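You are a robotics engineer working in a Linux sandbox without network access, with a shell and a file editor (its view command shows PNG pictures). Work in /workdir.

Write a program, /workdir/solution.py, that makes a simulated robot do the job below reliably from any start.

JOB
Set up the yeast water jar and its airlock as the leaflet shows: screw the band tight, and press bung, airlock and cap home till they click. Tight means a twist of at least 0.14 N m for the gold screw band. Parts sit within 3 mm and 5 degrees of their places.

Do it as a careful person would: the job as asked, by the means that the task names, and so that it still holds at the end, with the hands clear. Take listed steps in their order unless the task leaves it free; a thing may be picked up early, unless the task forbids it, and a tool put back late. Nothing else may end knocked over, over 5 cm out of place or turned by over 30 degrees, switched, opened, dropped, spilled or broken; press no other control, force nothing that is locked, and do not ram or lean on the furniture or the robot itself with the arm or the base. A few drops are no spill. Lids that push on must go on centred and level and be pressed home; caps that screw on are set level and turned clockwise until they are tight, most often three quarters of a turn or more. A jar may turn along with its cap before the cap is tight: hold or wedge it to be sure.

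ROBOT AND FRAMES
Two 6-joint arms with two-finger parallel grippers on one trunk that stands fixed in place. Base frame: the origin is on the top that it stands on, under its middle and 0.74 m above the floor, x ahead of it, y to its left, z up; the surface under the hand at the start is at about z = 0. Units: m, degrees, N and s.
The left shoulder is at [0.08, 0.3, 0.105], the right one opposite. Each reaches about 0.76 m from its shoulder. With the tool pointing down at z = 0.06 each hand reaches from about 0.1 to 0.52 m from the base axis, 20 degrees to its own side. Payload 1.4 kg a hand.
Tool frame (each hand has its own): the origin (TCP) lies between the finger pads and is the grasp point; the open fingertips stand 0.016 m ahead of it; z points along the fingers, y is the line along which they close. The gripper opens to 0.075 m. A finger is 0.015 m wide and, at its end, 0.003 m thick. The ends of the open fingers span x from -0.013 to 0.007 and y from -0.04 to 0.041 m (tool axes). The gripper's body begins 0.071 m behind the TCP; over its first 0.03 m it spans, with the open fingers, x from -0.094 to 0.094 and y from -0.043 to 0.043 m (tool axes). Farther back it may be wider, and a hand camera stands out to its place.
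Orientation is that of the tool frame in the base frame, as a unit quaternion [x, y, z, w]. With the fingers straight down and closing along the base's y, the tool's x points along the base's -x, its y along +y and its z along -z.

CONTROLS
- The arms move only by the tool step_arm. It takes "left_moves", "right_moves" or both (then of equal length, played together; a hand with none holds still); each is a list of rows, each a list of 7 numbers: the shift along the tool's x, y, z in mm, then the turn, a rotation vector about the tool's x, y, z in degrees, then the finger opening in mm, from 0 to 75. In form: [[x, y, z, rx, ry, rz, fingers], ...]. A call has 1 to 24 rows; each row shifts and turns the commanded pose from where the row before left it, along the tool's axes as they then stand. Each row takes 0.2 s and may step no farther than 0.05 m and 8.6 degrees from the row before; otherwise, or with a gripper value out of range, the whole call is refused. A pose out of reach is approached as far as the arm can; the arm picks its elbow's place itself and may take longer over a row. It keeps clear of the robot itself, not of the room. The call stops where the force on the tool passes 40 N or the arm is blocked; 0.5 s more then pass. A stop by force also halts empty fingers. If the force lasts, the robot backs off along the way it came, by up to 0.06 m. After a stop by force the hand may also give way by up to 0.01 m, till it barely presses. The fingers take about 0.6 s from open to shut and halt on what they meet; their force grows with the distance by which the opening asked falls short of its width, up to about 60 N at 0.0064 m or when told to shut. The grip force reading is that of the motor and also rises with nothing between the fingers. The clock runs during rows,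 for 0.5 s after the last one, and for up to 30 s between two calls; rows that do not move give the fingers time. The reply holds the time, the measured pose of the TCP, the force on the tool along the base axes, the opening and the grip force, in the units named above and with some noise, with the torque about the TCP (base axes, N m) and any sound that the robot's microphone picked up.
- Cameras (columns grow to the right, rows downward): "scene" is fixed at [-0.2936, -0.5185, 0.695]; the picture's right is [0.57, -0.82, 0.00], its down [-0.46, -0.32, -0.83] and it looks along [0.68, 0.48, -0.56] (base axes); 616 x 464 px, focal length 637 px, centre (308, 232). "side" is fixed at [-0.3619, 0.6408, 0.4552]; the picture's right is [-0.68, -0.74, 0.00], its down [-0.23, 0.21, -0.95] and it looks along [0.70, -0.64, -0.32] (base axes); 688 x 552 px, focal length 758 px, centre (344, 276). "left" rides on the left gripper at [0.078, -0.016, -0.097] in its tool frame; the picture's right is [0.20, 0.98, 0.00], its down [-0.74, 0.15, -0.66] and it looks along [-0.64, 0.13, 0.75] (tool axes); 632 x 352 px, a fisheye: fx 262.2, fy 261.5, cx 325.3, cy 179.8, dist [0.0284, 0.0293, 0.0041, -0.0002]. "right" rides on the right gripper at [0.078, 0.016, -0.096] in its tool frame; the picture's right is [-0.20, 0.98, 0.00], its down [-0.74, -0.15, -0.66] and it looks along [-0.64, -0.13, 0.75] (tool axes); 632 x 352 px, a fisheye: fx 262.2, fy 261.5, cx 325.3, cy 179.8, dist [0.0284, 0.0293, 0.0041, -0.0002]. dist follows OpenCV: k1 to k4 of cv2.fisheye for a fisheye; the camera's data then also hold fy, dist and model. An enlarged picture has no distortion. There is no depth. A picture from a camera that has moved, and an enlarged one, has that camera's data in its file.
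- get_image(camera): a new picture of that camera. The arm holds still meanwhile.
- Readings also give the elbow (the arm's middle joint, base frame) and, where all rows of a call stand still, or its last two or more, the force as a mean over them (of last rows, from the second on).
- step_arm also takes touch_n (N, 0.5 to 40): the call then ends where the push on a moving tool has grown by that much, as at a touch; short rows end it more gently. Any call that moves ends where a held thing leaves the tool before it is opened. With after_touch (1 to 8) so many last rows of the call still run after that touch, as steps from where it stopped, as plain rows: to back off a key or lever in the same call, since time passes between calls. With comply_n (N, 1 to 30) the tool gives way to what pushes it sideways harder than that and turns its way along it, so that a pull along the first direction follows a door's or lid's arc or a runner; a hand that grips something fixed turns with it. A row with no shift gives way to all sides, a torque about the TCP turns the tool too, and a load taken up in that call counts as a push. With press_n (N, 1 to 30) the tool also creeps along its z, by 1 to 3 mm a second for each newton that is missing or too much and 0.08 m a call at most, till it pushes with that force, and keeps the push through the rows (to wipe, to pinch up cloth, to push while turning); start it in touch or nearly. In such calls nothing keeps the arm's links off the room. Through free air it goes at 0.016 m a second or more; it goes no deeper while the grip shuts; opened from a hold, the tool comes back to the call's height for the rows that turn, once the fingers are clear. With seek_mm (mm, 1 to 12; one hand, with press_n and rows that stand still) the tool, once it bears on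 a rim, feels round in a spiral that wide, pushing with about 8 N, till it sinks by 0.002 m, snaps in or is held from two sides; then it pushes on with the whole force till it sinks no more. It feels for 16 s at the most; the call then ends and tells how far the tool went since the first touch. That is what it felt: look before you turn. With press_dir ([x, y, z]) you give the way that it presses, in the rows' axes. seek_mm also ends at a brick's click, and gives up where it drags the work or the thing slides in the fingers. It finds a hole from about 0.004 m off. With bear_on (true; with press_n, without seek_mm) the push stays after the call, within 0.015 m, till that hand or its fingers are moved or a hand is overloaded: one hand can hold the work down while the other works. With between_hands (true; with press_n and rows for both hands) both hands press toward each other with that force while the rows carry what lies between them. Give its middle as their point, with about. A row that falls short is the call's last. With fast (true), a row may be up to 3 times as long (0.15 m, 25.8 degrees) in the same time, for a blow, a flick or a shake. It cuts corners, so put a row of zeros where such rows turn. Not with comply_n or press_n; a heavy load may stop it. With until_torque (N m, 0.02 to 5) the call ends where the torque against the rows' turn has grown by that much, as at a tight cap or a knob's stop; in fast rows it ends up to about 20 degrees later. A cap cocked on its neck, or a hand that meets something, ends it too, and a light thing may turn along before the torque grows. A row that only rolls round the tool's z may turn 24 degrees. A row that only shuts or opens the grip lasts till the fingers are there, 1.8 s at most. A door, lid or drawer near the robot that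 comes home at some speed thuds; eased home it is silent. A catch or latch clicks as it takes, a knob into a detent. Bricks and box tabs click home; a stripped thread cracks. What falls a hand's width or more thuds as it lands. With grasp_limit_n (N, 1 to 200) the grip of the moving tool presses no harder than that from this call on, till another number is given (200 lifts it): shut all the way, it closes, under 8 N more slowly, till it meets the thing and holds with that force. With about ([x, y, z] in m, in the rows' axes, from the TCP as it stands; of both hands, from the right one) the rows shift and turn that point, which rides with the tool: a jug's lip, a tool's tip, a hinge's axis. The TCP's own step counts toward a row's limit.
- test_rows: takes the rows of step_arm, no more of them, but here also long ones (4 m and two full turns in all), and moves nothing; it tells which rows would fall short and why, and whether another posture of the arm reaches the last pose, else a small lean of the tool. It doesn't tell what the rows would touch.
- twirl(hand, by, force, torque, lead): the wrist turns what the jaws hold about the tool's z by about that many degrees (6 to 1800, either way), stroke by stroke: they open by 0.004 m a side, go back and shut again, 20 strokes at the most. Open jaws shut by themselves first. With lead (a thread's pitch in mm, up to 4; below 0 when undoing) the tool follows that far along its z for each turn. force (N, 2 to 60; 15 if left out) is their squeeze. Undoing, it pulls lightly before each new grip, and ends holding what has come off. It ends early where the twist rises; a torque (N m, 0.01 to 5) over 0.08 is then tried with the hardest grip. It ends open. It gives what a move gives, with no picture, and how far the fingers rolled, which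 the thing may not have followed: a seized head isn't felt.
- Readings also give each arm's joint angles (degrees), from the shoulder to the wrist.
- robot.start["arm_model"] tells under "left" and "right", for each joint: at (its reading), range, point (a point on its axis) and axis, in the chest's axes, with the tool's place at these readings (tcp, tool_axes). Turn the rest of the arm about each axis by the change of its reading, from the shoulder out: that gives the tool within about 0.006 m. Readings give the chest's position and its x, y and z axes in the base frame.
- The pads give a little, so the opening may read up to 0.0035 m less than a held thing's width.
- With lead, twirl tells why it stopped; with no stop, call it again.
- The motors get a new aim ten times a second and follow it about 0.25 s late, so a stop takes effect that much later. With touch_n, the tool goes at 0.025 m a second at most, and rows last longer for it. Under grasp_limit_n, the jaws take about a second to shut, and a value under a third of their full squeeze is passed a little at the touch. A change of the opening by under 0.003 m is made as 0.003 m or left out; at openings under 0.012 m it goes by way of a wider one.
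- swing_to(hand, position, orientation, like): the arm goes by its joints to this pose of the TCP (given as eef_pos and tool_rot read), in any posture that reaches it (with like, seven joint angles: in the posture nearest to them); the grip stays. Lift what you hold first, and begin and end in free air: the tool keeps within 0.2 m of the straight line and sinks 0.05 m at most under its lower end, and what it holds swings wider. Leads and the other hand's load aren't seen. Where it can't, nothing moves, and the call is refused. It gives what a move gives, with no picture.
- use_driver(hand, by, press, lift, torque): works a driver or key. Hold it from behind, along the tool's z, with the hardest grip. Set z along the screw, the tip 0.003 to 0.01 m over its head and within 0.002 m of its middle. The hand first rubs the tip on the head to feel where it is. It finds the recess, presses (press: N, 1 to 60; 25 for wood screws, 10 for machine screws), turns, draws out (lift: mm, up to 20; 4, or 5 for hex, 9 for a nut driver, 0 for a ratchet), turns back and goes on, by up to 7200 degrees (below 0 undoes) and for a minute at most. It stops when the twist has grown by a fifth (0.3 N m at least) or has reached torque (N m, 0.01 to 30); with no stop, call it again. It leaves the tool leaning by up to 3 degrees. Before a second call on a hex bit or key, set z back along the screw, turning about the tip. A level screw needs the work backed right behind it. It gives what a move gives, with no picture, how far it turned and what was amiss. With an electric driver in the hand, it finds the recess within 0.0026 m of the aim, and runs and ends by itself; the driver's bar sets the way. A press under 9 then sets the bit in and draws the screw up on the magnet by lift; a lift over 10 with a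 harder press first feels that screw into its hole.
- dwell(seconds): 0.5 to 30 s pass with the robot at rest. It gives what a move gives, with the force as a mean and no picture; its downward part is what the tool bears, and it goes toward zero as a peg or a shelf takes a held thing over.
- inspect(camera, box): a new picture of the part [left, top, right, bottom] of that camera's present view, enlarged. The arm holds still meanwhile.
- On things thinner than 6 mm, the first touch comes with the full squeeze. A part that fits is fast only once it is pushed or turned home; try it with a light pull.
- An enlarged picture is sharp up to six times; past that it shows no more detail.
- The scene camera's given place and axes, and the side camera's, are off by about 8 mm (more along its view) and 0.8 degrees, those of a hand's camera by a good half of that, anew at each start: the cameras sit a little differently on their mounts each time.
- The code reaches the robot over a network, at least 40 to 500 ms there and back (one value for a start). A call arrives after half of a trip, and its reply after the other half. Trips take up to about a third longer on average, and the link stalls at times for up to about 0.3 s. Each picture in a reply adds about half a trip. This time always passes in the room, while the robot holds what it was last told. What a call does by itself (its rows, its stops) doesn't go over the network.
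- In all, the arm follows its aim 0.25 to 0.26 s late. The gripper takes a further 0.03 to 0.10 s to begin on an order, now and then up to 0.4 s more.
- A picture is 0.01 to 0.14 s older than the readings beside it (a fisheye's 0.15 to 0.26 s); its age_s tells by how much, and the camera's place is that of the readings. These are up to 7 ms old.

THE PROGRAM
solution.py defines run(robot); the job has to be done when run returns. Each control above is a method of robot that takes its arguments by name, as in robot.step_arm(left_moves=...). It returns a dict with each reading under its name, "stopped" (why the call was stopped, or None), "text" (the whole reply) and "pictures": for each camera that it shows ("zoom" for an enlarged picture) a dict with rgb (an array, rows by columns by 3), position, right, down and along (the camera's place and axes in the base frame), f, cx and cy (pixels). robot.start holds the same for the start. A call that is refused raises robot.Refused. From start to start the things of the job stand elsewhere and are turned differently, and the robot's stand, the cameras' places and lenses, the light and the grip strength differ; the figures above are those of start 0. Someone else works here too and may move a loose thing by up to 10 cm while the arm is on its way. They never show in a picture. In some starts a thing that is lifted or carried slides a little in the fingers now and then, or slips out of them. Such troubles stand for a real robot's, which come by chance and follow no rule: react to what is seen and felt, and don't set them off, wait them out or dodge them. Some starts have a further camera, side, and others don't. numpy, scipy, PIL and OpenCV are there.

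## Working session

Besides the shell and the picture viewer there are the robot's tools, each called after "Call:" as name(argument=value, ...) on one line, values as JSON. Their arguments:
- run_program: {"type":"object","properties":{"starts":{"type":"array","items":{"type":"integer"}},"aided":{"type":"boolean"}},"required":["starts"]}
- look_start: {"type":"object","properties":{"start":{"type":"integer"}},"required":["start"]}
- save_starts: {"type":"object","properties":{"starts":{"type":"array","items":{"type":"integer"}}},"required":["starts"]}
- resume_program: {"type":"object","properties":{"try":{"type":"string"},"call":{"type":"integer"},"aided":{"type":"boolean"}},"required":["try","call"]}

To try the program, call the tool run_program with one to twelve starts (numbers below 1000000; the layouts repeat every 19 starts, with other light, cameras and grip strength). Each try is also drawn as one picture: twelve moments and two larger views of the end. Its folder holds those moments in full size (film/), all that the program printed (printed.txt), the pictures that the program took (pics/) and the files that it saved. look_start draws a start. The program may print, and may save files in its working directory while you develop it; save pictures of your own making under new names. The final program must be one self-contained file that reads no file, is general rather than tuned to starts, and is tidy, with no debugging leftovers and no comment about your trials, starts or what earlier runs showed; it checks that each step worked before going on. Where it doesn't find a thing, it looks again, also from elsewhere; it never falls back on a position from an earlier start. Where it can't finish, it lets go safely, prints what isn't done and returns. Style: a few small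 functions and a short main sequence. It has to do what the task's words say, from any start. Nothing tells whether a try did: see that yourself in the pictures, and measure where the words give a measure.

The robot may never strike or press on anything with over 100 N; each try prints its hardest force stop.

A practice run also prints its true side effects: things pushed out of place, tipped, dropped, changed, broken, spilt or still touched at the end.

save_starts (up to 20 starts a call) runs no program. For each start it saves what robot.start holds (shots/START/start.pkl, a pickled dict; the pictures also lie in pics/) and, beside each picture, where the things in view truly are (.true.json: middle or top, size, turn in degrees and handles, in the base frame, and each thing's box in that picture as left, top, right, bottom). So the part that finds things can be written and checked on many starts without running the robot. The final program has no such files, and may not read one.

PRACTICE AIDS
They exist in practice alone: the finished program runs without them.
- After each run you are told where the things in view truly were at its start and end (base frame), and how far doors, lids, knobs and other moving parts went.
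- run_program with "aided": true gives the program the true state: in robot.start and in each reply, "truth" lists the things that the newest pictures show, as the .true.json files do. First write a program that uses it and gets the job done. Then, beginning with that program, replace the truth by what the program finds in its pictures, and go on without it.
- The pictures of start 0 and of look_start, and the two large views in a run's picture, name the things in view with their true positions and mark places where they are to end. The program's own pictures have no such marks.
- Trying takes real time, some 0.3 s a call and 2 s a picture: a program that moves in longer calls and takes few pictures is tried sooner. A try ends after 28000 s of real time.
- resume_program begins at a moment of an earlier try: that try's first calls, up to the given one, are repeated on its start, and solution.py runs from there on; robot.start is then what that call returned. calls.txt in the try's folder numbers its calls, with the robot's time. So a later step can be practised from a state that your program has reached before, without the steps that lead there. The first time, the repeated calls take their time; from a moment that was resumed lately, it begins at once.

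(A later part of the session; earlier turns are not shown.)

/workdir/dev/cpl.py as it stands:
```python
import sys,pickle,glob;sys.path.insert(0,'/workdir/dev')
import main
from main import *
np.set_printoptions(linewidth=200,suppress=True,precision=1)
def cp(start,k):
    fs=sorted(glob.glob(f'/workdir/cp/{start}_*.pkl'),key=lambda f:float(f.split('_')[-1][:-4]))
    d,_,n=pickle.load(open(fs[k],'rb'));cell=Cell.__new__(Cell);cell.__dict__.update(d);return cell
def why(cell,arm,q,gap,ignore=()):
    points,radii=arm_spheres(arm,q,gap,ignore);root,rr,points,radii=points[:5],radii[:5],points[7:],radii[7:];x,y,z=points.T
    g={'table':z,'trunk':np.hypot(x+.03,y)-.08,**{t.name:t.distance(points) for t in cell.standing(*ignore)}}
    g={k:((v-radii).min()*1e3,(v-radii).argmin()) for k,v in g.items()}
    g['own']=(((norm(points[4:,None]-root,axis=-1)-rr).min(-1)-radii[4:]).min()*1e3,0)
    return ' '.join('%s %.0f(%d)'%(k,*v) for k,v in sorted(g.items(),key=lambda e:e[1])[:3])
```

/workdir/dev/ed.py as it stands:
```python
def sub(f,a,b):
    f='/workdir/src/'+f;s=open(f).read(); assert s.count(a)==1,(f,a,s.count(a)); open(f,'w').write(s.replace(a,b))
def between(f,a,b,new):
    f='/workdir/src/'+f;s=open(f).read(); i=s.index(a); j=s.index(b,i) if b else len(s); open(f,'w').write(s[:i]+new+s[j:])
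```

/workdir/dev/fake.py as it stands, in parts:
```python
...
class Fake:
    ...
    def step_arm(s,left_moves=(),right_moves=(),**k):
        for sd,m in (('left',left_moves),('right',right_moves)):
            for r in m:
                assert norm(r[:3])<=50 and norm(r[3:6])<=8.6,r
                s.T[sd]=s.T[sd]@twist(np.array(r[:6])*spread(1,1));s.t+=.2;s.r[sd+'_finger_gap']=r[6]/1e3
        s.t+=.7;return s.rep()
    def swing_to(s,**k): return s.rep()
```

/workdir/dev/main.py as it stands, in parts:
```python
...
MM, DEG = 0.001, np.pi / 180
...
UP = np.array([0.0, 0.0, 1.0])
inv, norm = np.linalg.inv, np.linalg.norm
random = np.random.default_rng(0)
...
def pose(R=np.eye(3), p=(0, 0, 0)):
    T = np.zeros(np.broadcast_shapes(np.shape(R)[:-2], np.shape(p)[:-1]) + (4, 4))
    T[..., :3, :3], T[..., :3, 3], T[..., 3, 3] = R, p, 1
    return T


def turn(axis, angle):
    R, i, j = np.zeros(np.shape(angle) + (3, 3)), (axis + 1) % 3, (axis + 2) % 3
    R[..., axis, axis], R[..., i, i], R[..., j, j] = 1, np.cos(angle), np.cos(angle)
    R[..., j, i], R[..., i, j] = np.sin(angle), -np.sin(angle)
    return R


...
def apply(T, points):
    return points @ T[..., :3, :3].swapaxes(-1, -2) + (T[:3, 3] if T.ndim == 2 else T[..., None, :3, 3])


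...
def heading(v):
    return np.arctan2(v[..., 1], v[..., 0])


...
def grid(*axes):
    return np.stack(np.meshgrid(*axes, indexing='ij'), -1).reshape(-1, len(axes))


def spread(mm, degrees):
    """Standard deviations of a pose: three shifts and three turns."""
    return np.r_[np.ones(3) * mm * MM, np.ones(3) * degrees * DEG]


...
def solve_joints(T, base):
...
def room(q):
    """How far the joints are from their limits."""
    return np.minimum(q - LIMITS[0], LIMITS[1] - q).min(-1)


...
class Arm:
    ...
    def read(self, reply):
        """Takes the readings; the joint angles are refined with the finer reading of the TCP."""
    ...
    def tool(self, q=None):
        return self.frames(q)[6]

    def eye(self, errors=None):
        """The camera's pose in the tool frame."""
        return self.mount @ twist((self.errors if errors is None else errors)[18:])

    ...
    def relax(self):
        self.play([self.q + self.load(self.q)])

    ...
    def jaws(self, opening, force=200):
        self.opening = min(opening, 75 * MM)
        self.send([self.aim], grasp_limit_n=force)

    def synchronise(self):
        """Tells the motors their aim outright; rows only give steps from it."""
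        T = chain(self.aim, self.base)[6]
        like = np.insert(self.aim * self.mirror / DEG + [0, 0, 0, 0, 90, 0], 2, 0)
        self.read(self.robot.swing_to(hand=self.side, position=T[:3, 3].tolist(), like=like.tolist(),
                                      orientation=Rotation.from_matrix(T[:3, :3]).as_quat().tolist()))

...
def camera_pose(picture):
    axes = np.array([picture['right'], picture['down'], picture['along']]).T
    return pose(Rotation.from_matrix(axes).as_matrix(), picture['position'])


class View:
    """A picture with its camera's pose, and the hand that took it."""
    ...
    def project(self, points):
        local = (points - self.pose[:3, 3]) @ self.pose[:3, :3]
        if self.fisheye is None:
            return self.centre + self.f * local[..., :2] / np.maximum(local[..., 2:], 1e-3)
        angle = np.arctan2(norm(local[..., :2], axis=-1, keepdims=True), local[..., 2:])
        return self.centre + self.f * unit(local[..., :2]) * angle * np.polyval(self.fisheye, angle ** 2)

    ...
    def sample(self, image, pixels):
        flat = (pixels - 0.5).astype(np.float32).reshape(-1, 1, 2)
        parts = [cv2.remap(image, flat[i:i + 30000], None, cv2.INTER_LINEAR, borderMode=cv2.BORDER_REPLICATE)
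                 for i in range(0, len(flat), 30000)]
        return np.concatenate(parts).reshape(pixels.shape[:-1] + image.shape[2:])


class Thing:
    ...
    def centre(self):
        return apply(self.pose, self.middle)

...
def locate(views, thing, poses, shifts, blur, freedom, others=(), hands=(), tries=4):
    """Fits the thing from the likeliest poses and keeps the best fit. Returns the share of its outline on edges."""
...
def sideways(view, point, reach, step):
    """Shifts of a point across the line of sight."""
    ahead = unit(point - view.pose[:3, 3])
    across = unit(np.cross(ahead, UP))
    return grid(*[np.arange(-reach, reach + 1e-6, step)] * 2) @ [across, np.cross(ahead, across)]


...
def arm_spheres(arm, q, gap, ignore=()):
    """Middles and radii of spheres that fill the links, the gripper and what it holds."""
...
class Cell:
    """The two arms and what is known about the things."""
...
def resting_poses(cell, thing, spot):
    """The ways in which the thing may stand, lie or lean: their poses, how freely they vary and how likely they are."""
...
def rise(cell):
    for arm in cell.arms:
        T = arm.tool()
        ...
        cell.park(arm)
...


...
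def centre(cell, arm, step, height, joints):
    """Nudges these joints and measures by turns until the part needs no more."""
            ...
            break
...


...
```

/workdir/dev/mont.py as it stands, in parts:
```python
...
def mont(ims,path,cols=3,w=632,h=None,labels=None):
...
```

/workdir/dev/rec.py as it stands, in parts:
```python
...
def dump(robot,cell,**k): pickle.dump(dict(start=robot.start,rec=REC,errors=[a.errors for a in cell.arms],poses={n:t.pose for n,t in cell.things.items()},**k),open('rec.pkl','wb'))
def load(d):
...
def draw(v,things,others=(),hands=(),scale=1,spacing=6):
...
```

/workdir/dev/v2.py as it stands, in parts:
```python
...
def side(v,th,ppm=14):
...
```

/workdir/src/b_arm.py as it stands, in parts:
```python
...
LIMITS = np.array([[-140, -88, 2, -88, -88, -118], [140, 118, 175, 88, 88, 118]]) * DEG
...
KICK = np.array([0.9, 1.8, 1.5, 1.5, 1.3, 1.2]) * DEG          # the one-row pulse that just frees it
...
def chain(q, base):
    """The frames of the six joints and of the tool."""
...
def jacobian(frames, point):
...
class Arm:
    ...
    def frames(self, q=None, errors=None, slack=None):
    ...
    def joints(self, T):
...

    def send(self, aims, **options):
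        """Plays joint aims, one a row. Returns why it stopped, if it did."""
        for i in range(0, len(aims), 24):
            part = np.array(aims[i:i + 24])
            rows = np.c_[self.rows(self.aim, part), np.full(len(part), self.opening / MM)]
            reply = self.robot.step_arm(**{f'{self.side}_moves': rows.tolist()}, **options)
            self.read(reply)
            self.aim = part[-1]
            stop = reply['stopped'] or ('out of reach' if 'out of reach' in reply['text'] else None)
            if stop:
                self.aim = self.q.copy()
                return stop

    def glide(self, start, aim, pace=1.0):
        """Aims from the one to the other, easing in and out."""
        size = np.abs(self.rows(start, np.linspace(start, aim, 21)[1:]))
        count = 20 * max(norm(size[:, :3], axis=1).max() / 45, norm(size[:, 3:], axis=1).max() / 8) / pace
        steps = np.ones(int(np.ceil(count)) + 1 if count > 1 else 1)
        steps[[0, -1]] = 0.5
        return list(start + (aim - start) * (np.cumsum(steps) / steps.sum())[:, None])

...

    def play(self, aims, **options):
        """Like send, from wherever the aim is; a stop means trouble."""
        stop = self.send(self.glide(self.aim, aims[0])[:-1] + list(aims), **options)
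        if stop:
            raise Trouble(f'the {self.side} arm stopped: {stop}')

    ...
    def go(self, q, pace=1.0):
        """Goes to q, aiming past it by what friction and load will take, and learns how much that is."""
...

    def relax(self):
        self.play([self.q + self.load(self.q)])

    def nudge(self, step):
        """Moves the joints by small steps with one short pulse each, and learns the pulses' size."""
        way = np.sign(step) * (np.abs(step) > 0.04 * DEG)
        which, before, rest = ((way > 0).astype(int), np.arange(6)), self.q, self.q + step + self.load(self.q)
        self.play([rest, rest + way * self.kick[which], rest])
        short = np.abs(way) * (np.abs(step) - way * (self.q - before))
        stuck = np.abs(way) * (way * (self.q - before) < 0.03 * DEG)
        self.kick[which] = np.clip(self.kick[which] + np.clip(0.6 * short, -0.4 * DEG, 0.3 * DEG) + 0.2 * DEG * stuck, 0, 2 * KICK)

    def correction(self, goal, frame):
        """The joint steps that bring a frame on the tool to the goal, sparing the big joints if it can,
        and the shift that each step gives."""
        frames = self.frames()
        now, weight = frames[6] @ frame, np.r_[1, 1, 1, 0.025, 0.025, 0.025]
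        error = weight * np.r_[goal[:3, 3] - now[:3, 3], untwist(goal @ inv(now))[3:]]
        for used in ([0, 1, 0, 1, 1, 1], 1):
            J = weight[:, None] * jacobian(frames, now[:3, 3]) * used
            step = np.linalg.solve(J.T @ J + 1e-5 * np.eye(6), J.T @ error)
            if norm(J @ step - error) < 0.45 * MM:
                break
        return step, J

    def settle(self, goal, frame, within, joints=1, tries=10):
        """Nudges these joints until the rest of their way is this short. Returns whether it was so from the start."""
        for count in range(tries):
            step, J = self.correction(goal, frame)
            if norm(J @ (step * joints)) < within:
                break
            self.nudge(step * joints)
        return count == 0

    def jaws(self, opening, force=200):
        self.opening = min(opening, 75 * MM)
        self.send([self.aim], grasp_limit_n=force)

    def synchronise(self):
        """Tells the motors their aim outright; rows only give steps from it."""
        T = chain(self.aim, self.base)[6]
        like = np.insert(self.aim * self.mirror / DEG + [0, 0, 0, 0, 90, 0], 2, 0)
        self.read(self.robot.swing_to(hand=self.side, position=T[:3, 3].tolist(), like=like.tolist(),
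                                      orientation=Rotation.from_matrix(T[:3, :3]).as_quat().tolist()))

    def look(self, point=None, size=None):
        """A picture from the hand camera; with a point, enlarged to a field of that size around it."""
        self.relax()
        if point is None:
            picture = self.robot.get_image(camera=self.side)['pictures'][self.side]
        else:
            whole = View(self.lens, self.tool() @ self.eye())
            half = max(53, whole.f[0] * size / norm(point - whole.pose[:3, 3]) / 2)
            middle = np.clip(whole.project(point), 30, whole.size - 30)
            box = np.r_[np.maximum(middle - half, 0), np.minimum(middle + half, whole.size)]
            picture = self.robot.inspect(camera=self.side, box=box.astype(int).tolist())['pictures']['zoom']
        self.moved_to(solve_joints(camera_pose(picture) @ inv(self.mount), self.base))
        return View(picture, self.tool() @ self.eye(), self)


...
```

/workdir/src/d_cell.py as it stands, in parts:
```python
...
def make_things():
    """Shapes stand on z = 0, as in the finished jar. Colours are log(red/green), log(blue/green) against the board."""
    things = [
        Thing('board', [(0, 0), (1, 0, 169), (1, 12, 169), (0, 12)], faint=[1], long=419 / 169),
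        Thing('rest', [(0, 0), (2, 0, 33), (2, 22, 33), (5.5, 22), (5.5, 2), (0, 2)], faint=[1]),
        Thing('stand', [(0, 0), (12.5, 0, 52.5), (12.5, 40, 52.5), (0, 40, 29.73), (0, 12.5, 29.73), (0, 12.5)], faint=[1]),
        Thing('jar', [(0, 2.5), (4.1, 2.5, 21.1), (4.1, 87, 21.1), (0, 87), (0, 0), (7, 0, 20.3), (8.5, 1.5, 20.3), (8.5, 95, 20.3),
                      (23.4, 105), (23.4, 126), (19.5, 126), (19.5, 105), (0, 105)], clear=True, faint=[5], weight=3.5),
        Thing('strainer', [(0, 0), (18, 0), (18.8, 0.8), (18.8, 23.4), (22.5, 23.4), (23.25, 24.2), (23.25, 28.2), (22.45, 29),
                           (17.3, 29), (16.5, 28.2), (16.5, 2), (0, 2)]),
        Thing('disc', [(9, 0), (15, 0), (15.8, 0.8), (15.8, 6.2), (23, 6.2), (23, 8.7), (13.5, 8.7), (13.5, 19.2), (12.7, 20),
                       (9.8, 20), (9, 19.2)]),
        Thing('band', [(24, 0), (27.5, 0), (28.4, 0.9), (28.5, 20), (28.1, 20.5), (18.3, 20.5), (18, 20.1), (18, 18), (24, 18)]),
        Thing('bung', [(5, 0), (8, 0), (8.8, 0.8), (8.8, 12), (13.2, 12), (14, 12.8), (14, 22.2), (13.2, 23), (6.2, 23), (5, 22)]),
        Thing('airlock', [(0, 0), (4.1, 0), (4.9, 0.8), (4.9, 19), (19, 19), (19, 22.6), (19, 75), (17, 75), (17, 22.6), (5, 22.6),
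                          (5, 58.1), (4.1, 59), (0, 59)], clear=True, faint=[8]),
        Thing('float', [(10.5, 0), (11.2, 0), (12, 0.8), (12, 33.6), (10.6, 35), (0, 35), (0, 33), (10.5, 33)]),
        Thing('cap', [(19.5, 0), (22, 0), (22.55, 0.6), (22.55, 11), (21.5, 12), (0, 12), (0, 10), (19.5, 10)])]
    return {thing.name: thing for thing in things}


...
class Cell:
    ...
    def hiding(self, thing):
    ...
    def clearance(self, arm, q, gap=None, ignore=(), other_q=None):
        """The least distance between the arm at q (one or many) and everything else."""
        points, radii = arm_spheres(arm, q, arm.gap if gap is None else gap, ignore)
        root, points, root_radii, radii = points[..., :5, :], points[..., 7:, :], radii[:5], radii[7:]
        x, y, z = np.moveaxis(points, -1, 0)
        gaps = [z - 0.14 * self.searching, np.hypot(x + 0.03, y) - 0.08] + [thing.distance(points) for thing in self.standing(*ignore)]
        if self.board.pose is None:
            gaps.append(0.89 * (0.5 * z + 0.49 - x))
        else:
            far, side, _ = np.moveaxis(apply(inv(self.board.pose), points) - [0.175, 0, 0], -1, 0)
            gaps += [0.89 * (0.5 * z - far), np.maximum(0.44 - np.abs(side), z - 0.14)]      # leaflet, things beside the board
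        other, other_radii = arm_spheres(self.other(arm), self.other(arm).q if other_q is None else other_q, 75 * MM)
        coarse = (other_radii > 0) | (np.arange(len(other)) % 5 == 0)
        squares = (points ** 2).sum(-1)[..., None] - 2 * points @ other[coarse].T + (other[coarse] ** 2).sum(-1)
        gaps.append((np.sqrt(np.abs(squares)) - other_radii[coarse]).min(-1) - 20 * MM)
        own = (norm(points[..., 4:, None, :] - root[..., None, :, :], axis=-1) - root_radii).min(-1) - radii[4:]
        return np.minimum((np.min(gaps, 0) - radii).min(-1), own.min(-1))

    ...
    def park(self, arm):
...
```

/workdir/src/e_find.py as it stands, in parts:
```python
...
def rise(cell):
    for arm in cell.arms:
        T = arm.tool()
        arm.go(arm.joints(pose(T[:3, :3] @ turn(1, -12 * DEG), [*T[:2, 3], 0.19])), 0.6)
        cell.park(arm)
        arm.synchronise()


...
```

View /tmp/m.png

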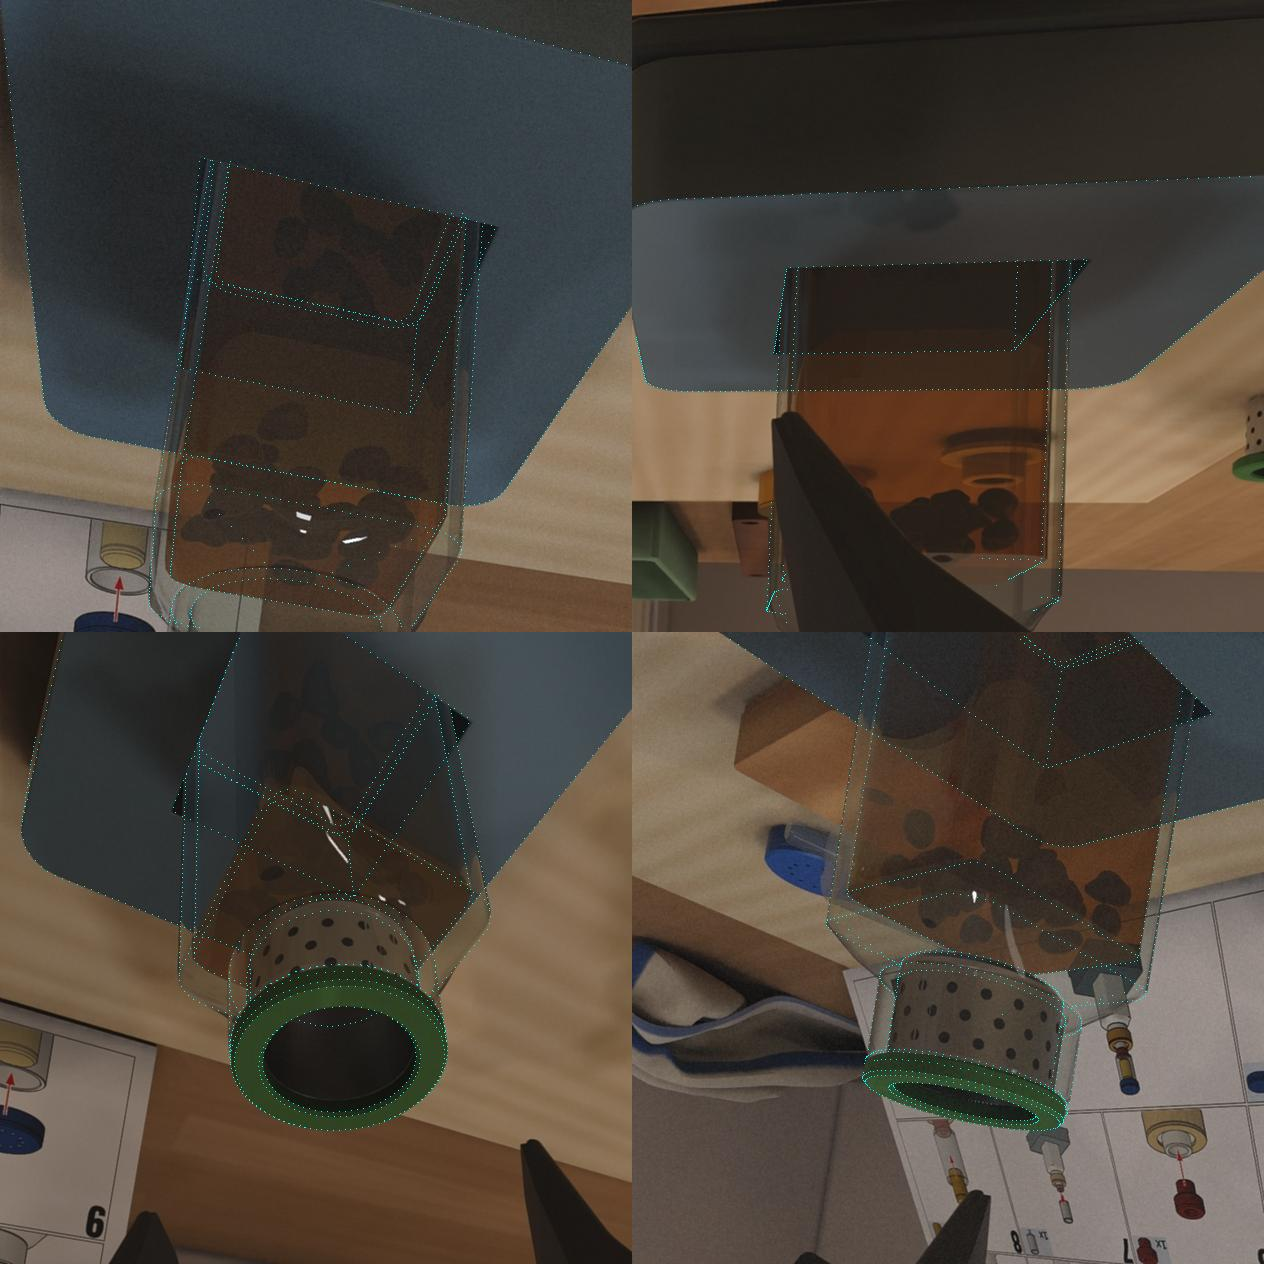

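```bash
cd /workdir; cat > solution.py <<'E'
import sys;sys.path.insert(0,'/workdir/dev')
from main import *
np.set_printoptions(linewidth=200,suppress=True,precision=1)
def run(robot):
    cell=Cell(robot);rise(cell);arm=cell.arms[0];L=open('log.txt','w')
    g=lambda t:print(t,arm.reply['time_s'],arm.reply['left_grip_force'],arm.gap,file=L)
    for f in (15,40):
        arm.jaws(0,f);g('shut');arm.synchronise();g('sync');arm.read(robot.dwell(seconds=1));g('dwell');arm.relax();g('relax')
    arm.jaws(.04);g('open');arm.synchronise();g('sync')
    # self-collision boundary
    for arm in cell.arms:
      cell.searching=False;cell.board.pose=pose(p=[.4,0,0]);n=0
      Q=random.uniform([-95,-50,125,-40,-60,-100],[30,10,173,86,60,100],(20000,6))*DEG*np.where([1,0,0,0,1,1],arm.sign,1)
      points,radii=arm_spheres(arm,Q,.075);P=points[:,7:];R=radii[7:]
      own=((norm(points[:,11:,None]-points[:,None,:5],axis=-1)-radii[:5]).min(-1)-radii[11:]).min(-1)
      trunk=(np.hypot(P[...,0]+.03,P[...,1])-.08-R).min(-1);low=(P[...,2]-R).min(-1)
      ok=(low>0)&(low<.08)
      A=Q[ok&(np.abs(own)<.02)&(trunk>.04)][:60];B=Q[ok&(own>.03)&(trunk<.01)&(trunk>-.05)][:60];out=[]
      for q in [*A,*B]:
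        rows=np.c_[arm.rows(arm.aim,np.linspace(arm.aim,q,9)[1:]),np.full(8,75)]
        try: r=robot.test_rows(**{arm.side+'_moves':rows.tolist()})['text']
        except robot.Refused as e: r='REF '+str(e)
        out.append((q,r))
      import pickle;pickle.dump(out,open(arm.side+'.pkl','wb'))
    L.close()
E
```

```text
(no output)
```

Call:
run_program(starts=[151], aided=true)

```text
start 151: the program ran to its end; ended at 106 s after 256 calls; force stops 0; side effects: none; picture: runs/029_start151/film.png
truly, at the start (base frame, m): blue jar stand middle [0.284, 0.014, 0.032], turned -135.0 degrees; yeast water jar middle [0.433, 0.05, 0.075], turned -109.0 degrees; green-rimmed raisin strainer middle [0.162, 0.205, 0.027], turned 35.0 degrees; white lid disc middle [0.26, 0.28, 0.022], turned -90.0 degrees; yellow float middle [0.129, 0.014, 0.012], turned 95.0 degrees; gold screw band middle [0.383, 0.282, 0.022], turned -90.0 degrees; rubber bung middle [0.221, -0.114, 0.024], turned 2.0 degrees; clear airlock middle [0.435, -0.28, 0.031], turned -117.0 degrees; blue vent cap middle [0.301, -0.244, 0.018], turned -23.0 degrees; airlock rest middle [0.36, -0.145, 0.023], turned -90.0 degrees; airlock leaflet middle [0.595, -0.22, 0.133], turned -90.0 degrees; airlock board middle [0.32, 0.02, 0.006], turned -90.0 degrees; napkin middle [0.498, -0.616, 0.026], its own corners [[0.425, -0.544, 0.001], [0.481, -0.668, 0.001], [0.45, -0.709, 0.01], [0.64, -0.55, 0.003]], 23% lying open; dark trug handle middle [0.375, 0.64, 0.008], turned -90.0 degrees; trug middle [0.542, 0.63, 0.065], turned -89.0 degrees
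truly, at the end (base frame, m): blue jar stand middle [0.284, 0.014, 0.032], turned -135.0 degrees; yeast water jar middle [0.433, 0.05, 0.075], turned -109.0 degrees; green-rimmed raisin strainer middle [0.162, 0.205, 0.027], turned 35.0 degrees; white lid disc middle [0.26, 0.28, 0.022], turned -90.0 degrees; yellow float middle [0.129, 0.014, 0.012], turned 95.0 degrees; gold screw band middle [0.383, 0.282, 0.022], turned -90.0 degrees; rubber bung middle [0.221, -0.114, 0.024], turned 2.0 degrees; clear airlock middle [0.435, -0.28, 0.031], turned -117.0 degrees; blue vent cap middle [0.301, -0.244, 0.018], turned -23.0 degrees; dark trug handle middle [0.375, 0.64, 0.008], turned -90.0 degrees; napkin middle [0.498, -0.616, 0.026], its own corners [[0.425, -0.544, 0.001], [0.481, -0.668, 0.001], [0.45, -0.709, 0.01], [0.64, -0.55, 0.003]], 23% lying open; trug middle [0.542, 0.63, 0.065], turned -89.0 degrees; airlock rest middle [0.36, -0.145, 0.023], turned -90.0 degrees
```

```bash
cd /workdir; cp dev/wrapper.py solution.py; cat runs/029_start151/log.txt; cd dev; python3 - <<'E'
from cpl import *
import re,collections
cell=cp(151,0)
for arm in cell.arms:
    arm.errors=arm.errors*0
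    out=pickle.load(open(f'../runs/029_start151/{arm.side}.pkl','rb'))
    if arm.side=='left': print(out[0][1][:400]);print(out[70][1][:400])
    res=[]
    for k,(q,r) in enumerate(out):
        points,radii=arm_spheres(arm,q,.075);P=points[7:];R=radii[7:]
        O=(norm(points[11:,None]-points[None,:5],axis=-1)-radii[:5])-radii[11:,None];i=np.unravel_index(O.argmin(),O.shape)
        tr=(np.hypot(P[...,0]+.03,P[...,1])-.08-R)
        bad='body' in r
        res.append((k>=60,round(O.min()*1e3) if k<60 else round(tr.min()*1e3),bad,(int(i[0]),int(i[1])),'row 8' in r))
    for g in(0,1): print(arm.side,'own trunk'.split()[g],' '.join('%d%s'%(r[1],('*%d,%d'%r[3] if not g else '*')*r[2]) for r in sorted(res) if r[0]==g))
E
```

```text
shut 17.5 40.8 0.0
sync 18.5 41.0 0.0
dwell 20.3 41.1 0.0
relax 21.3 41.4 0.0
shut 22.3 40.7 0.0
sync 23.3 40.8 0.0
dwell 25.2 40.6 0.0
relax 26.2 40.9 0.0
open 27.4 0.0 0.04
sync 28.4 0.0 0.04
every row is in reach
every row is in reach
left own -17*160,1 -17*164,1 -17*169,1 -15*144,0 -15*169,2 -14*160,1 -13 -13*154,1 -13*164,1 -12 -12*140,1 -11 -10 -10 -9 -9*103,0 -8 -8 -8 -8*169,2 -7 -7 -7 -7 -7 -6 -6*138,1 -5*164,1 -4 -2 -2*169,1 -2*169,1 -1 1 2 3 3*7,0 4 5 5 9 11 11 11 11 11 12 13 14 14 14 15 16 17 17 18 18 18 18*169,0 19
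left trunk -43 -43 -38 -38 -37 -37* -36 -34 -34 -34* -31* -30 -30 -30 -27 -25 -24 -22 -22 -22 -21 -21 -21 -21 -21 -21* -19* -17 -17 -17 -16 -15 -15 -13 -12 -11 -11* -9 -8 -8 -8* -6 -4 -1 0 1 1 1 2 2 2 4 4 5 6 7 7 8 9 9
right own -20*70,1 -19*70,1 -19*103,0 -19*111,1 -19*154,1 -19*164,1 -17*98,1 -17*140,1 -17*144,1 -16 -15*6,0 -15*169,1 -14*169,2 -13 -11 -11*62,1 -11*160,1 -11*160,1 -10*144,1 -10*169,1 -9 -7 -7*169,1 -7*169,2 -6*169,0 -5*138,1 -5*169,1 -3*169,1 -2 -2 -2*160,1 -1 -1 0*167,1 1 1 2 2*2,0 2*164,1 3 4 4*139,1 5 5 7 7 8 8 9 10 10 10 11 14 15 15 16 17 18 18
right trunk -49 -47* -46* -46* -45 -45* -44 -39 -38 -37 -37 -37 -35 -34 -34* -33 -32* -31 -28 -27* -26* -26* -25* -23 -23* -22 -22* -21 -21 -20 -15 -15 -13 -10 -9 -8 -8 -7 -7 -6 -6 -5 -5 -5 -4 -4 -3 0 0 2 2 2 3 6 6 7 7 8 8 9
```

```bash
cd /workdir/dev; cat > vf.py <<'E'
"""views from a run's pics folder"""
from cpl import *
import json,cv2
def view(cell,path,side=None,gap=.075):
    d=json.load(open(path+'.json'));d['rgb']=cv2.imread(path+'.png')[...,::-1].copy();best=None
    for arm in cell.arms:
        q=solve_joints(camera_pose(d)@inv(arm.mount),arm.base)
        if room(q)>-.02 and (side is None or arm.side[0]==side):
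            c=norm(arm.base[:3,3]-d['position'])
            if best is None or c<best[0]: best=c,arm,q
    _,arm,arm.q=best;arm.slack=arm.slack*0;arm.gap=gap
    return View(d,arm.tool()@arm.eye(),arm)
E
cat ../runs/027_start151/pics/996_zoom.json | tr -d ' \n' | cut -c1-400; echo; python3 - <<'E'
from vf import *
import rec
cell=cp(151,6);v=view(cell,'/workdir/runs/027_start151/pics/996_zoom');f=cell.float
print(locate([v],f,[f.pose],sideways(v,f.centre(),.01,.001),3,spread(3,5)),f.centre()*1e3)
# brightness along the top line
e=apply(inv(f.pose),v.pose[:3,3]);a=heading(e)
z=np.arange(0,35.1,.25)*MM
P=np.array([[[12*MM*np.cos(b),12*MM*np.sin(b),h] for h in z] for b in a+np.linspace(-.6,.6,9)])
g=v.sample(v.smooth,v.project(apply(f.pose,P)))[...,1].mean(0)
print((g[112:]*100).astype(int),z[112]*1e3)
E
```

```text
{"position":[0.1812,0.1235,0.2731],"right":[0.9972,-0.0624,0.0421],"down":[-0.073,-0.6678,0.7407],"along":[-0.018,-0.7418,-0.6705],"f":1265.4,"cx":610.7,"cy":840.5,"age_s":0.239}

0.7142857142857143 [128.1   16.69  15.02]
[72 72 72 72 72 72 72 71 66 54 44 44 57 69 72 72 72 72 72 72 71 70 65 61 60 57 47 39 37] 28.0
```

```bash
cd /workdir/dev; python3 - <<'E'
from ed import *
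# ---- arm
between('b_arm.py','    def send(self, aims','    def glide(','''    def send(self, aims, **options):
        """Plays joint aims, one a row. Returns why it stopped, if it did."""
        aims = np.clip(aims, LIMITS[0] + 0.5 * DEG, LIMITS[1] - 0.5 * DEG)
        aims = np.vstack([self.glide(a, b) for a, b in zip([self.aim, *aims], aims)])
        for part in np.split(aims, range(24, len(aims), 24)):
            rows = np.c_[self.rows(self.aim, part), np.full(len(part), self.opening / MM)]
            reply = self.robot.step_arm(**{f'{self.side}_moves': rows.tolist()}, **options)
            self.read(reply)
            self.aim = part[-1]
            stop = reply['stopped'] or ('out of reach' if 'out of reach' in reply['text'] else None)
            if stop:
                self.aim = self.q.copy()
                return stop

''')
sub('b_arm.py','''    def play(self, aims, **options):
        """Like send, from wherever the aim is; a stop means trouble."""
        stop = self.send(self.glide(self.aim, aims[0])[:-1] + list(aims), **options)
''','''    def play(self, aims):
        """Like send, but a stop means trouble."""
        stop = self.send(aims)
''')
sub('b_arm.py','''    def relax(self):
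        self.play([self.q + self.load(self.q)])
''','''    def relax(self):
        """Takes the strain off the joints. The aim is told outright if it can be, since rows drift from it."""
        aim = self.q + self.load(self.q)
        T, like = chain(aim, self.base)[6], np.insert(aim * self.mirror / DEG + [0, 0, 0, 0, 90, 0], 2, 0)
        try:
            self.read(self.robot.swing_to(hand=self.side, position=T[:3, 3].tolist(), like=like.tolist(),
                                          orientation=Rotation.from_matrix(T[:3, :3]).as_quat().tolist()))
            self.aim = aim
        except self.robot.Refused:
            self.play([aim])
''')
between('b_arm.py','    def synchronise(self)','    def look(','')
sub('b_arm.py','''        self.kick[which] = np.clip(self.kick[which] + np.clip(0.6 * short, -0.4 * DEG, 0.3 * DEG) + 0.2 * DEG * stuck, 0, 2 * KICK)''',
'''        self.kick[which] = np.clip(self.kick[which] + np.clip(0.5 * short, -0.3 * DEG, 0.2 * DEG) + 0.15 * DEG * stuck, KICK / 2, 1.7 * KICK)''')
sub('b_arm.py','if norm(J @ step - error) < 0.45 * MM:','if norm(J @ step - error) < 0.6 * MM:')
between('b_arm.py','    def settle(','    def jaws(','''    def settle(self, goal, frame, within, above=0, tries=10):
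        """Brings a frame on the tool this near to the goal, or to where it need only sink from about that far above.
        Returns how far off it was."""
        misses = []
        for _ in range(tries):
            step, J = self.correction(goal, frame)
            step[1] += above / J[2, 1]
            step[1] *= abs(J[2, 1] * step[1]) > 0.45 * above
            misses.append(norm(J @ step))
            if misses[-1] < within:
                break
            if np.abs(step).max() > 1.5 * DEG:
                self.go(self.q + step, 0.2)
            else:
                self.nudge(step)
        return misses[0]

    def sink(self, goal, frame):
        """Lowers a frame on the tool to the goal's height by the shoulder alone, pushing only lightly on what it meets."""
        place = lambda: (self.tool() @ frame)[:3, 3]
        swing = lambda: (goal[2, 3] - place()[2]) / jacobian(self.frames(), place())[2, 1]
        start, lead, most = self.q + self.load(self.q), 0.4 * DEG, swing() + 1.6 * DEG
        while swing() > 0 and lead < most:
            lead += np.clip(0.6 * swing(), 0.2 * DEG, 0.8 * DEG)
            self.play([start + lead * (np.arange(6) == 1)])

''')
sub('e_find.py','''        cell.park(arm)
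        arm.synchronise()
''','''        cell.park(arm)
''')
# ---- things
sub('c_see.py','''[(0, 2.5), (4.1, 2.5, 21.1), (4.1, 87, 21.1), (0, 87), (0, 0), (7, 0, 20.3), (8.5, 1.5, 20.3), (8.5, 95, 20.3),
                      (23.4, 105), (23.4, 126), (19.5, 126), (19.5, 105), (0, 105)]''','''[(0, 2.5), (4.1, 2.5, 21.1), (4.1, 88.4, 21.1), (0, 88.4), (0, 0), (7, 0, 20.3), (8.5, 1.5, 20.3), (8.5, 96.4, 20.3),
                      (23.4, 106), (23.4, 126), (19.5, 126), (19.5, 106), (0, 106)]''')
sub('c_see.py','(12, 0.8), (12, 33.6)','(12, 0.8), (12, 30.3), (12, 30.9), (12, 33.6)')
sub('d_cell.py','.min(-1) - radii[4:]\n','.min(-1) - radii[4:] - 5 * MM\n')
E
../build.sh; python3 - <<'E'
from vf import *
cell=cp(151,6);v=view(cell,'/workdir/runs/027_start151/pics/996_zoom');f=make_things()['float'];T=cell.float.pose
for P in (T,T@pose(turn(0,np.pi),UP*.035)):
    f.pose=P;print(locate([v],f,[P],sideways(v,f.centre(),.01,.001),3,spread(3,5)),f.centre()*1e3)
E
grep -n -A12 "spot bung" ../runs/027_start137/log.txt | grep "spot bung"; grep inspect ../runs/027_start137/calls.txt | awk '$2>1200' | tr '\n' ' ' | cut -c1-900
```

```text
0.7142857142857143 [128.1  16.7  15. ]
0.564935064935065 [128.   16.3  13.8]
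25:spot bung [ 214. -218.] [0.62 0.32 0.2 ]
298:spot bung [326.03  -8.38] [0.2  0.37 0.14]
299:spot bung [398.  86.] [0.27 0.32 0.19]
300:spot bung [398.  86.] [0.28 0.34 0.21]
301:spot bung [394.  86.] [0.24 0.31 0.21]
318:spot bung [394.  86.] [0.27 0.4  0.18]
319:spot bung [398.  86.] [0.23 0.35 0.18]
320:spot bung [398.  86.] [0.29 0.42 0.24]
337:spot bung [398.  86.] [0.24 0.28 0.19]
338:spot bung [398.  86.] [0.27 0.69 0.19]
368:spot bung [405.22  83.  ] [0.29 0.35 0.19]
369:spot bung [402.  82.] [0.24 0.28 0.22]
370:spot bung [398.  86.] [0.29 0.68 0.19]
400:spot bung [405.7   82.36] [0.23 0.48 0.18]
401:spot bung [398.  86.] [0.3  0.29 0.2 ]
402:spot bung [398.  86.] [0.23 0.32 0.21]
403:spot bung [394.  86.] [0.22 0.72 0.2 ]
433:spot bung [405.18  82.37] [0.26 0.72 0.2 ]
888 1204.0 s inspect 890 1205.5 s inspect 898 1225.0 s inspect 902 1234.4 s inspect 904 1235.9 s inspect 909 1247.0 s inspect 939 1299.7 s inspect 968 1348.6 s inspect 997 1400.2 s inspect 1003 1415.1 s inspect 1006 1419.7 s inspect 1009 1424.0 s inspect 1012 1428.6 s inspect 1015 1433.7 s inspect 1019 1453.4 s inspect 1048 1504.1 s inspect 1077 1555.5 s inspect 1083 1569.5 s inspect 1086 1574.1 s inspect 1089 1578.3 s inspect 1092 1583.2 s inspect 1095 1587.8 s inspect 1099 1604.0 s inspect 1129 1655.3 s inspect 1135 1684.5 s inspect 1138 1689.1 s inspect 1141 1693.7 s inspect 1144 1698.3 s inspect 1147 1702.8 s inspect 1151 1715.7 s inspect 1180 1767.6 s inspect 1209 1816.2 s inspect 1215 1845.3 s inspect 1218 1849.0 s inspect 1221 1854.2 s inspect 1224 1859.5 s inspect 1227 1863.7 s inspect 1231 1876.1 s inspect 1261 1927.5 s inspect 1290 1978.1 s inspect 1319 2027.3 s inspect 1325 20Traceback (most recent call last):
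  File "<stdin>", line 74, in <module>
  File "/workdir/dev/ed.py", line 2, in sub
    f='/workdir/src/'+f;s=open(f).read(); assert s.count(a)==1,(f,a,s.count(a)); open(f,'w').write(s.replace(a,b))
                                                 ^^^^^^^^^^^^^
AssertionError: ('/workdir/src/c_see.py', '[(0, 2.5), (4.1, 2.5, 21.1), (4.1, 87, 21.1), (0, 87), (0, 0), (7, 0, 20.3), (8.5, 1.5, 20.3), (8.5, 95, 20.3),\n                      (23.4, 105), (23.4, 126), (19.5, 126), (19.5, 105), (0, 105)]', 0)
```

```bash
cd /workdir/dev; python3 - <<'E'
from ed import *
sub('c_see.py','(4.1, 87, 21.1), (0, 87)','(4.1, 88.4, 21.1), (0, 88.4)') if '(4.1, 87, 21.1)' in open('/workdir/src/c_see.py').read() else None
E
grep -ln "def make_things" ../src/*; python3 - <<'E'
from ed import *
f='d_cell.py'
sub(f,'(4.1, 87, 21.1), (0, 87)','(4.1, 88.4, 21.1), (0, 88.4)')
sub(f,'(8.5, 95, 20.3)','(8.5, 96.4, 20.3)')
sub(f,'(23.4, 105), (23.4, 126), (19.5, 126), (19.5, 105), (0, 105)','(23.4, 106), (23.4, 126), (19.5, 126), (19.5, 106), (0, 106)')
sub(f,'(12, 0.8), (12, 33.6)','(12, 0.8), (12, 30.3), (12, 30.9), (12, 33.6)')
sub('d_cell.py','.min(-1) - radii[4:]\n','.min(-1) - radii[4:] - 5 * MM\n')
E
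../build.sh; python3 - <<'E'
from vf import *
import rec
from mont import mont
cell=cp(151,6);v=view(cell,'/workdir/runs/027_start151/pics/996_zoom');f=make_things()['float'];T=cell.float.pose
for P in (T,T@pose(turn(0,np.pi),UP*.035)):
    f.pose=P;print(locate([v],f,[P],sideways(v,f.centre(),.01,.001),3,spread(3,5)),f.centre()*1e3)
cell=cp(137,4);thing=cell.bung;ims=[]
for n in (939,968,997,1019,1048,1077,1099,1129):
    v=view(cell,f'/workdir/runs/027_start137/pics/{n}_zoom','l');spot=np.array([.398,.086,0]);thing.pose=None
    reach = 12 * MM + thing.height / 6
    shifts, fits = grid(*[np.arange(-reach, reach, reach / 14)] * 2, [0]), []
    poses, freedom, odds=resting_poses(cell, thing, spot)[1]
    share = locate([v], thing, poses, shifts, 5, freedom, cell.hiding(thing), tries=min(len(poses), 5));print(n,round(share,2),thing.centre()*1e3,thing.pose[:3,2].round(2))
    ims.append(rec.draw(v,[thing]))
mont(ims,'/tmp/m.png',cols=4,w=350,h=350)
E
```

```text
../src/d_cell.py
0.7949790794979079 [128.11  16.67  15.01]
0.5431472081218274 [128.48  17.78  17.46]Traceback (most recent call last):
  File "<stdin>", line 9, in <module>
  File "/workdir/dev/vf.py", line 5, in view
    d=json.load(open(path+'.json'));d['rgb']=cv2.imread(path+'.png')[...,::-1].copy();best=None
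                ~~~~^^^^^^^^^^^^^^
FileNotFoundError: [Errno 2] No such file or directory: '/workdir/runs/027_start137/pics/939_zoom.json'
```

View /tmp/m.png

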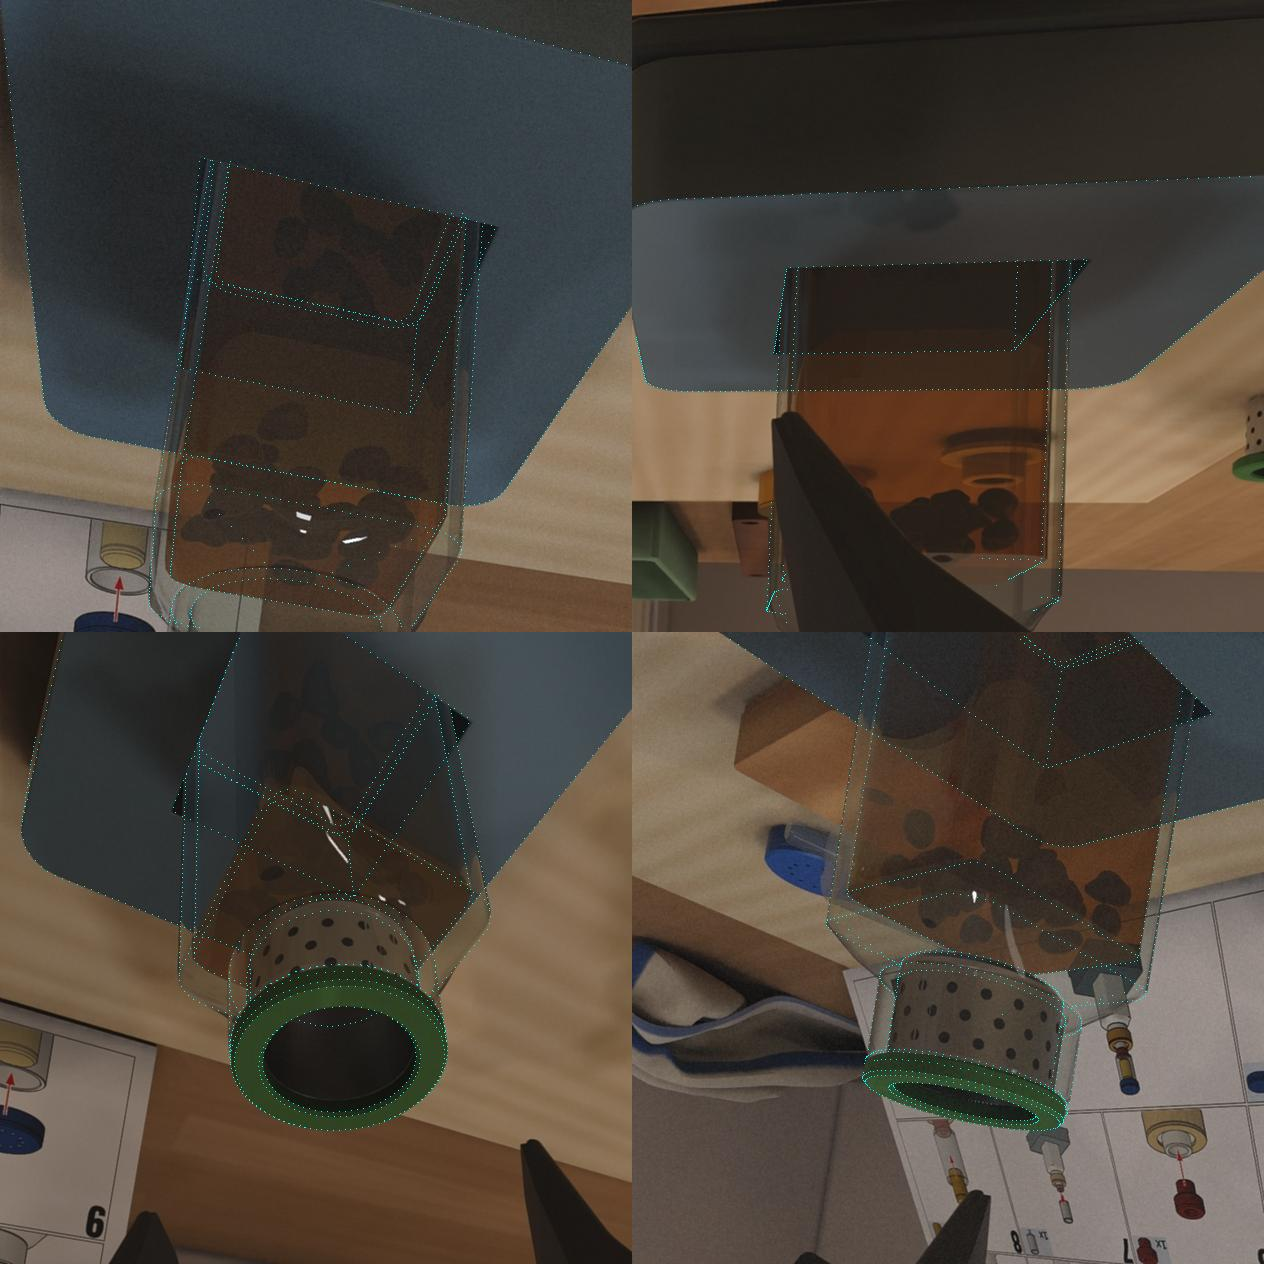

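```bash
cd /workdir; ls runs/027_start137/pics/*.png | xargs -n1 basename | sed 's/.png//' | sort -n | awk -F_ '$1>860' | tr '\n' ' ' | cut -c1-1500
```

```text
868_zoom 870_zoom 882_zoom 884_zoom 896_zoom 898_zoom 910_zoom 912_zoom 925_zoom 927_zoom 945_zoom 947_zoom 955_zoom 959_zoom 961_zoom 967_zoom 971_left 974_left 977_left 980_left 984_right 987_right 990_right 993_right 997_zoom 1000_left 1004_left 1007_left 1010_left 1014_right 1017_right 1020_right 1023_right 1027_zoom 1030_left 1033_left 1036_left 1039_left 1043_right 1047_right 1050_right 1053_right 1057_zoom 1063_zoom 1066_zoom 1069_zoom 1072_zoom 1075_zoom 1080_zoom 1083_left 1086_left 1089_left 1092_left 1096_right 1099_right 1102_right 1105_right 1109_zoom 1112_left 1115_left 1118_left 1121_left 1125_right 1129_right 1132_right 1135_right 1139_zoom 1145_zoom 1148_zoom 1151_zoom 1154_zoom 1157_zoom 1161_zoom 1164_left 1168_left 1171_left 1174_left 1178_right 1182_right 1185_right 1188_right 1192_zoom 1198_zoom 1201_zoom 1204_zoom 1207_zoom 1211_zoom 1215_zoom 1218_left 1221_left 1224_left 1227_left 1231_right 1234_right 1237_right 1240_right 1244_zoom 1247_left 1250_left 1253_left 1256_left 1261_right 1264_right 1267_right 1270_right 1274_zoom 1280_zoom 1283_zoom 1286_zoom 1289_zoom 1292_zoom 1296_zoom 1299_left 1303_left 1306_left 1309_left 1313_right 1316_right 1319_right 1322_right 1327_zoom 1330_left 1333_left 1336_left 1339_left 1343_right 1346_right 1349_right 1352_right 1356_zoom 1359_left 1363_left 1366_left 1369_left 1373_right 1376_right 1379_right 1382_right 1386_zoom 1392_zoom 1395_zoom 1398_zoom 1401_zoom 1404_zoom 1408_zoom 
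```

```bash
cd /workdir/dev; cat > t6.py <<'E'
from vf import *
import rec,time
from mont import mont
cell=cp(137,4);thing=cell.bung;ims=[]
for n in (997,1027,1057,1080,1109,1139,1161,1192):
    v=view(cell,f'/workdir/runs/027_start137/pics/{n}_zoom','l');spot=np.array([.398,.086,0]);thing.pose=None
    reach = 12 * MM + thing.height / 6;t=time.time()
    shifts, fits = grid(*[np.arange(-reach, reach, reach / 14)] * 2, [0]), []
    poses, freedom, odds=resting_poses(cell, thing, spot)[1]
    share = locate([v], thing, poses, shifts, 5, freedom, cell.hiding(thing), tries=min(len(poses), 5));print(n,round(share,2),thing.centre()*1e3,thing.pose[:3,2].round(2),round(time.time()-t,1))
    ims.append(rec.draw(v,[thing]))
mont(ims,'/tmp/m.png',cols=4,w=350,h=350)
E
python3 t6.py
```

```text
997 0.35 [405.28  84.3   22.32] [-0.55 -0.79 -0.28] 1.2
1027 0.37 [404.18  82.58  22.45] [-0.72 -0.69 -0.01] 1.2
1057 0.29 [402.96  84.39  25.98] [-0.62 -0.78 -0.08] 1.2
1080 0.38 [404.24  85.67  25.06] [-0.84 -0.47  0.28] 1.3
1109 0.36 [404.26  83.95  22.84] [-0.51 -0.8  -0.32] 1.3
1139 0.41 [405.46  81.53  22.49] [-0.42 -0.87 -0.26] 1.2
1161 0.31 [397.82  81.01  25.54] [ 0.84  0.54 -0.01] 1.4
1192 0.72 [405.33  82.35  21.18] [-0.84 -0.4   0.37] 1.2
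```

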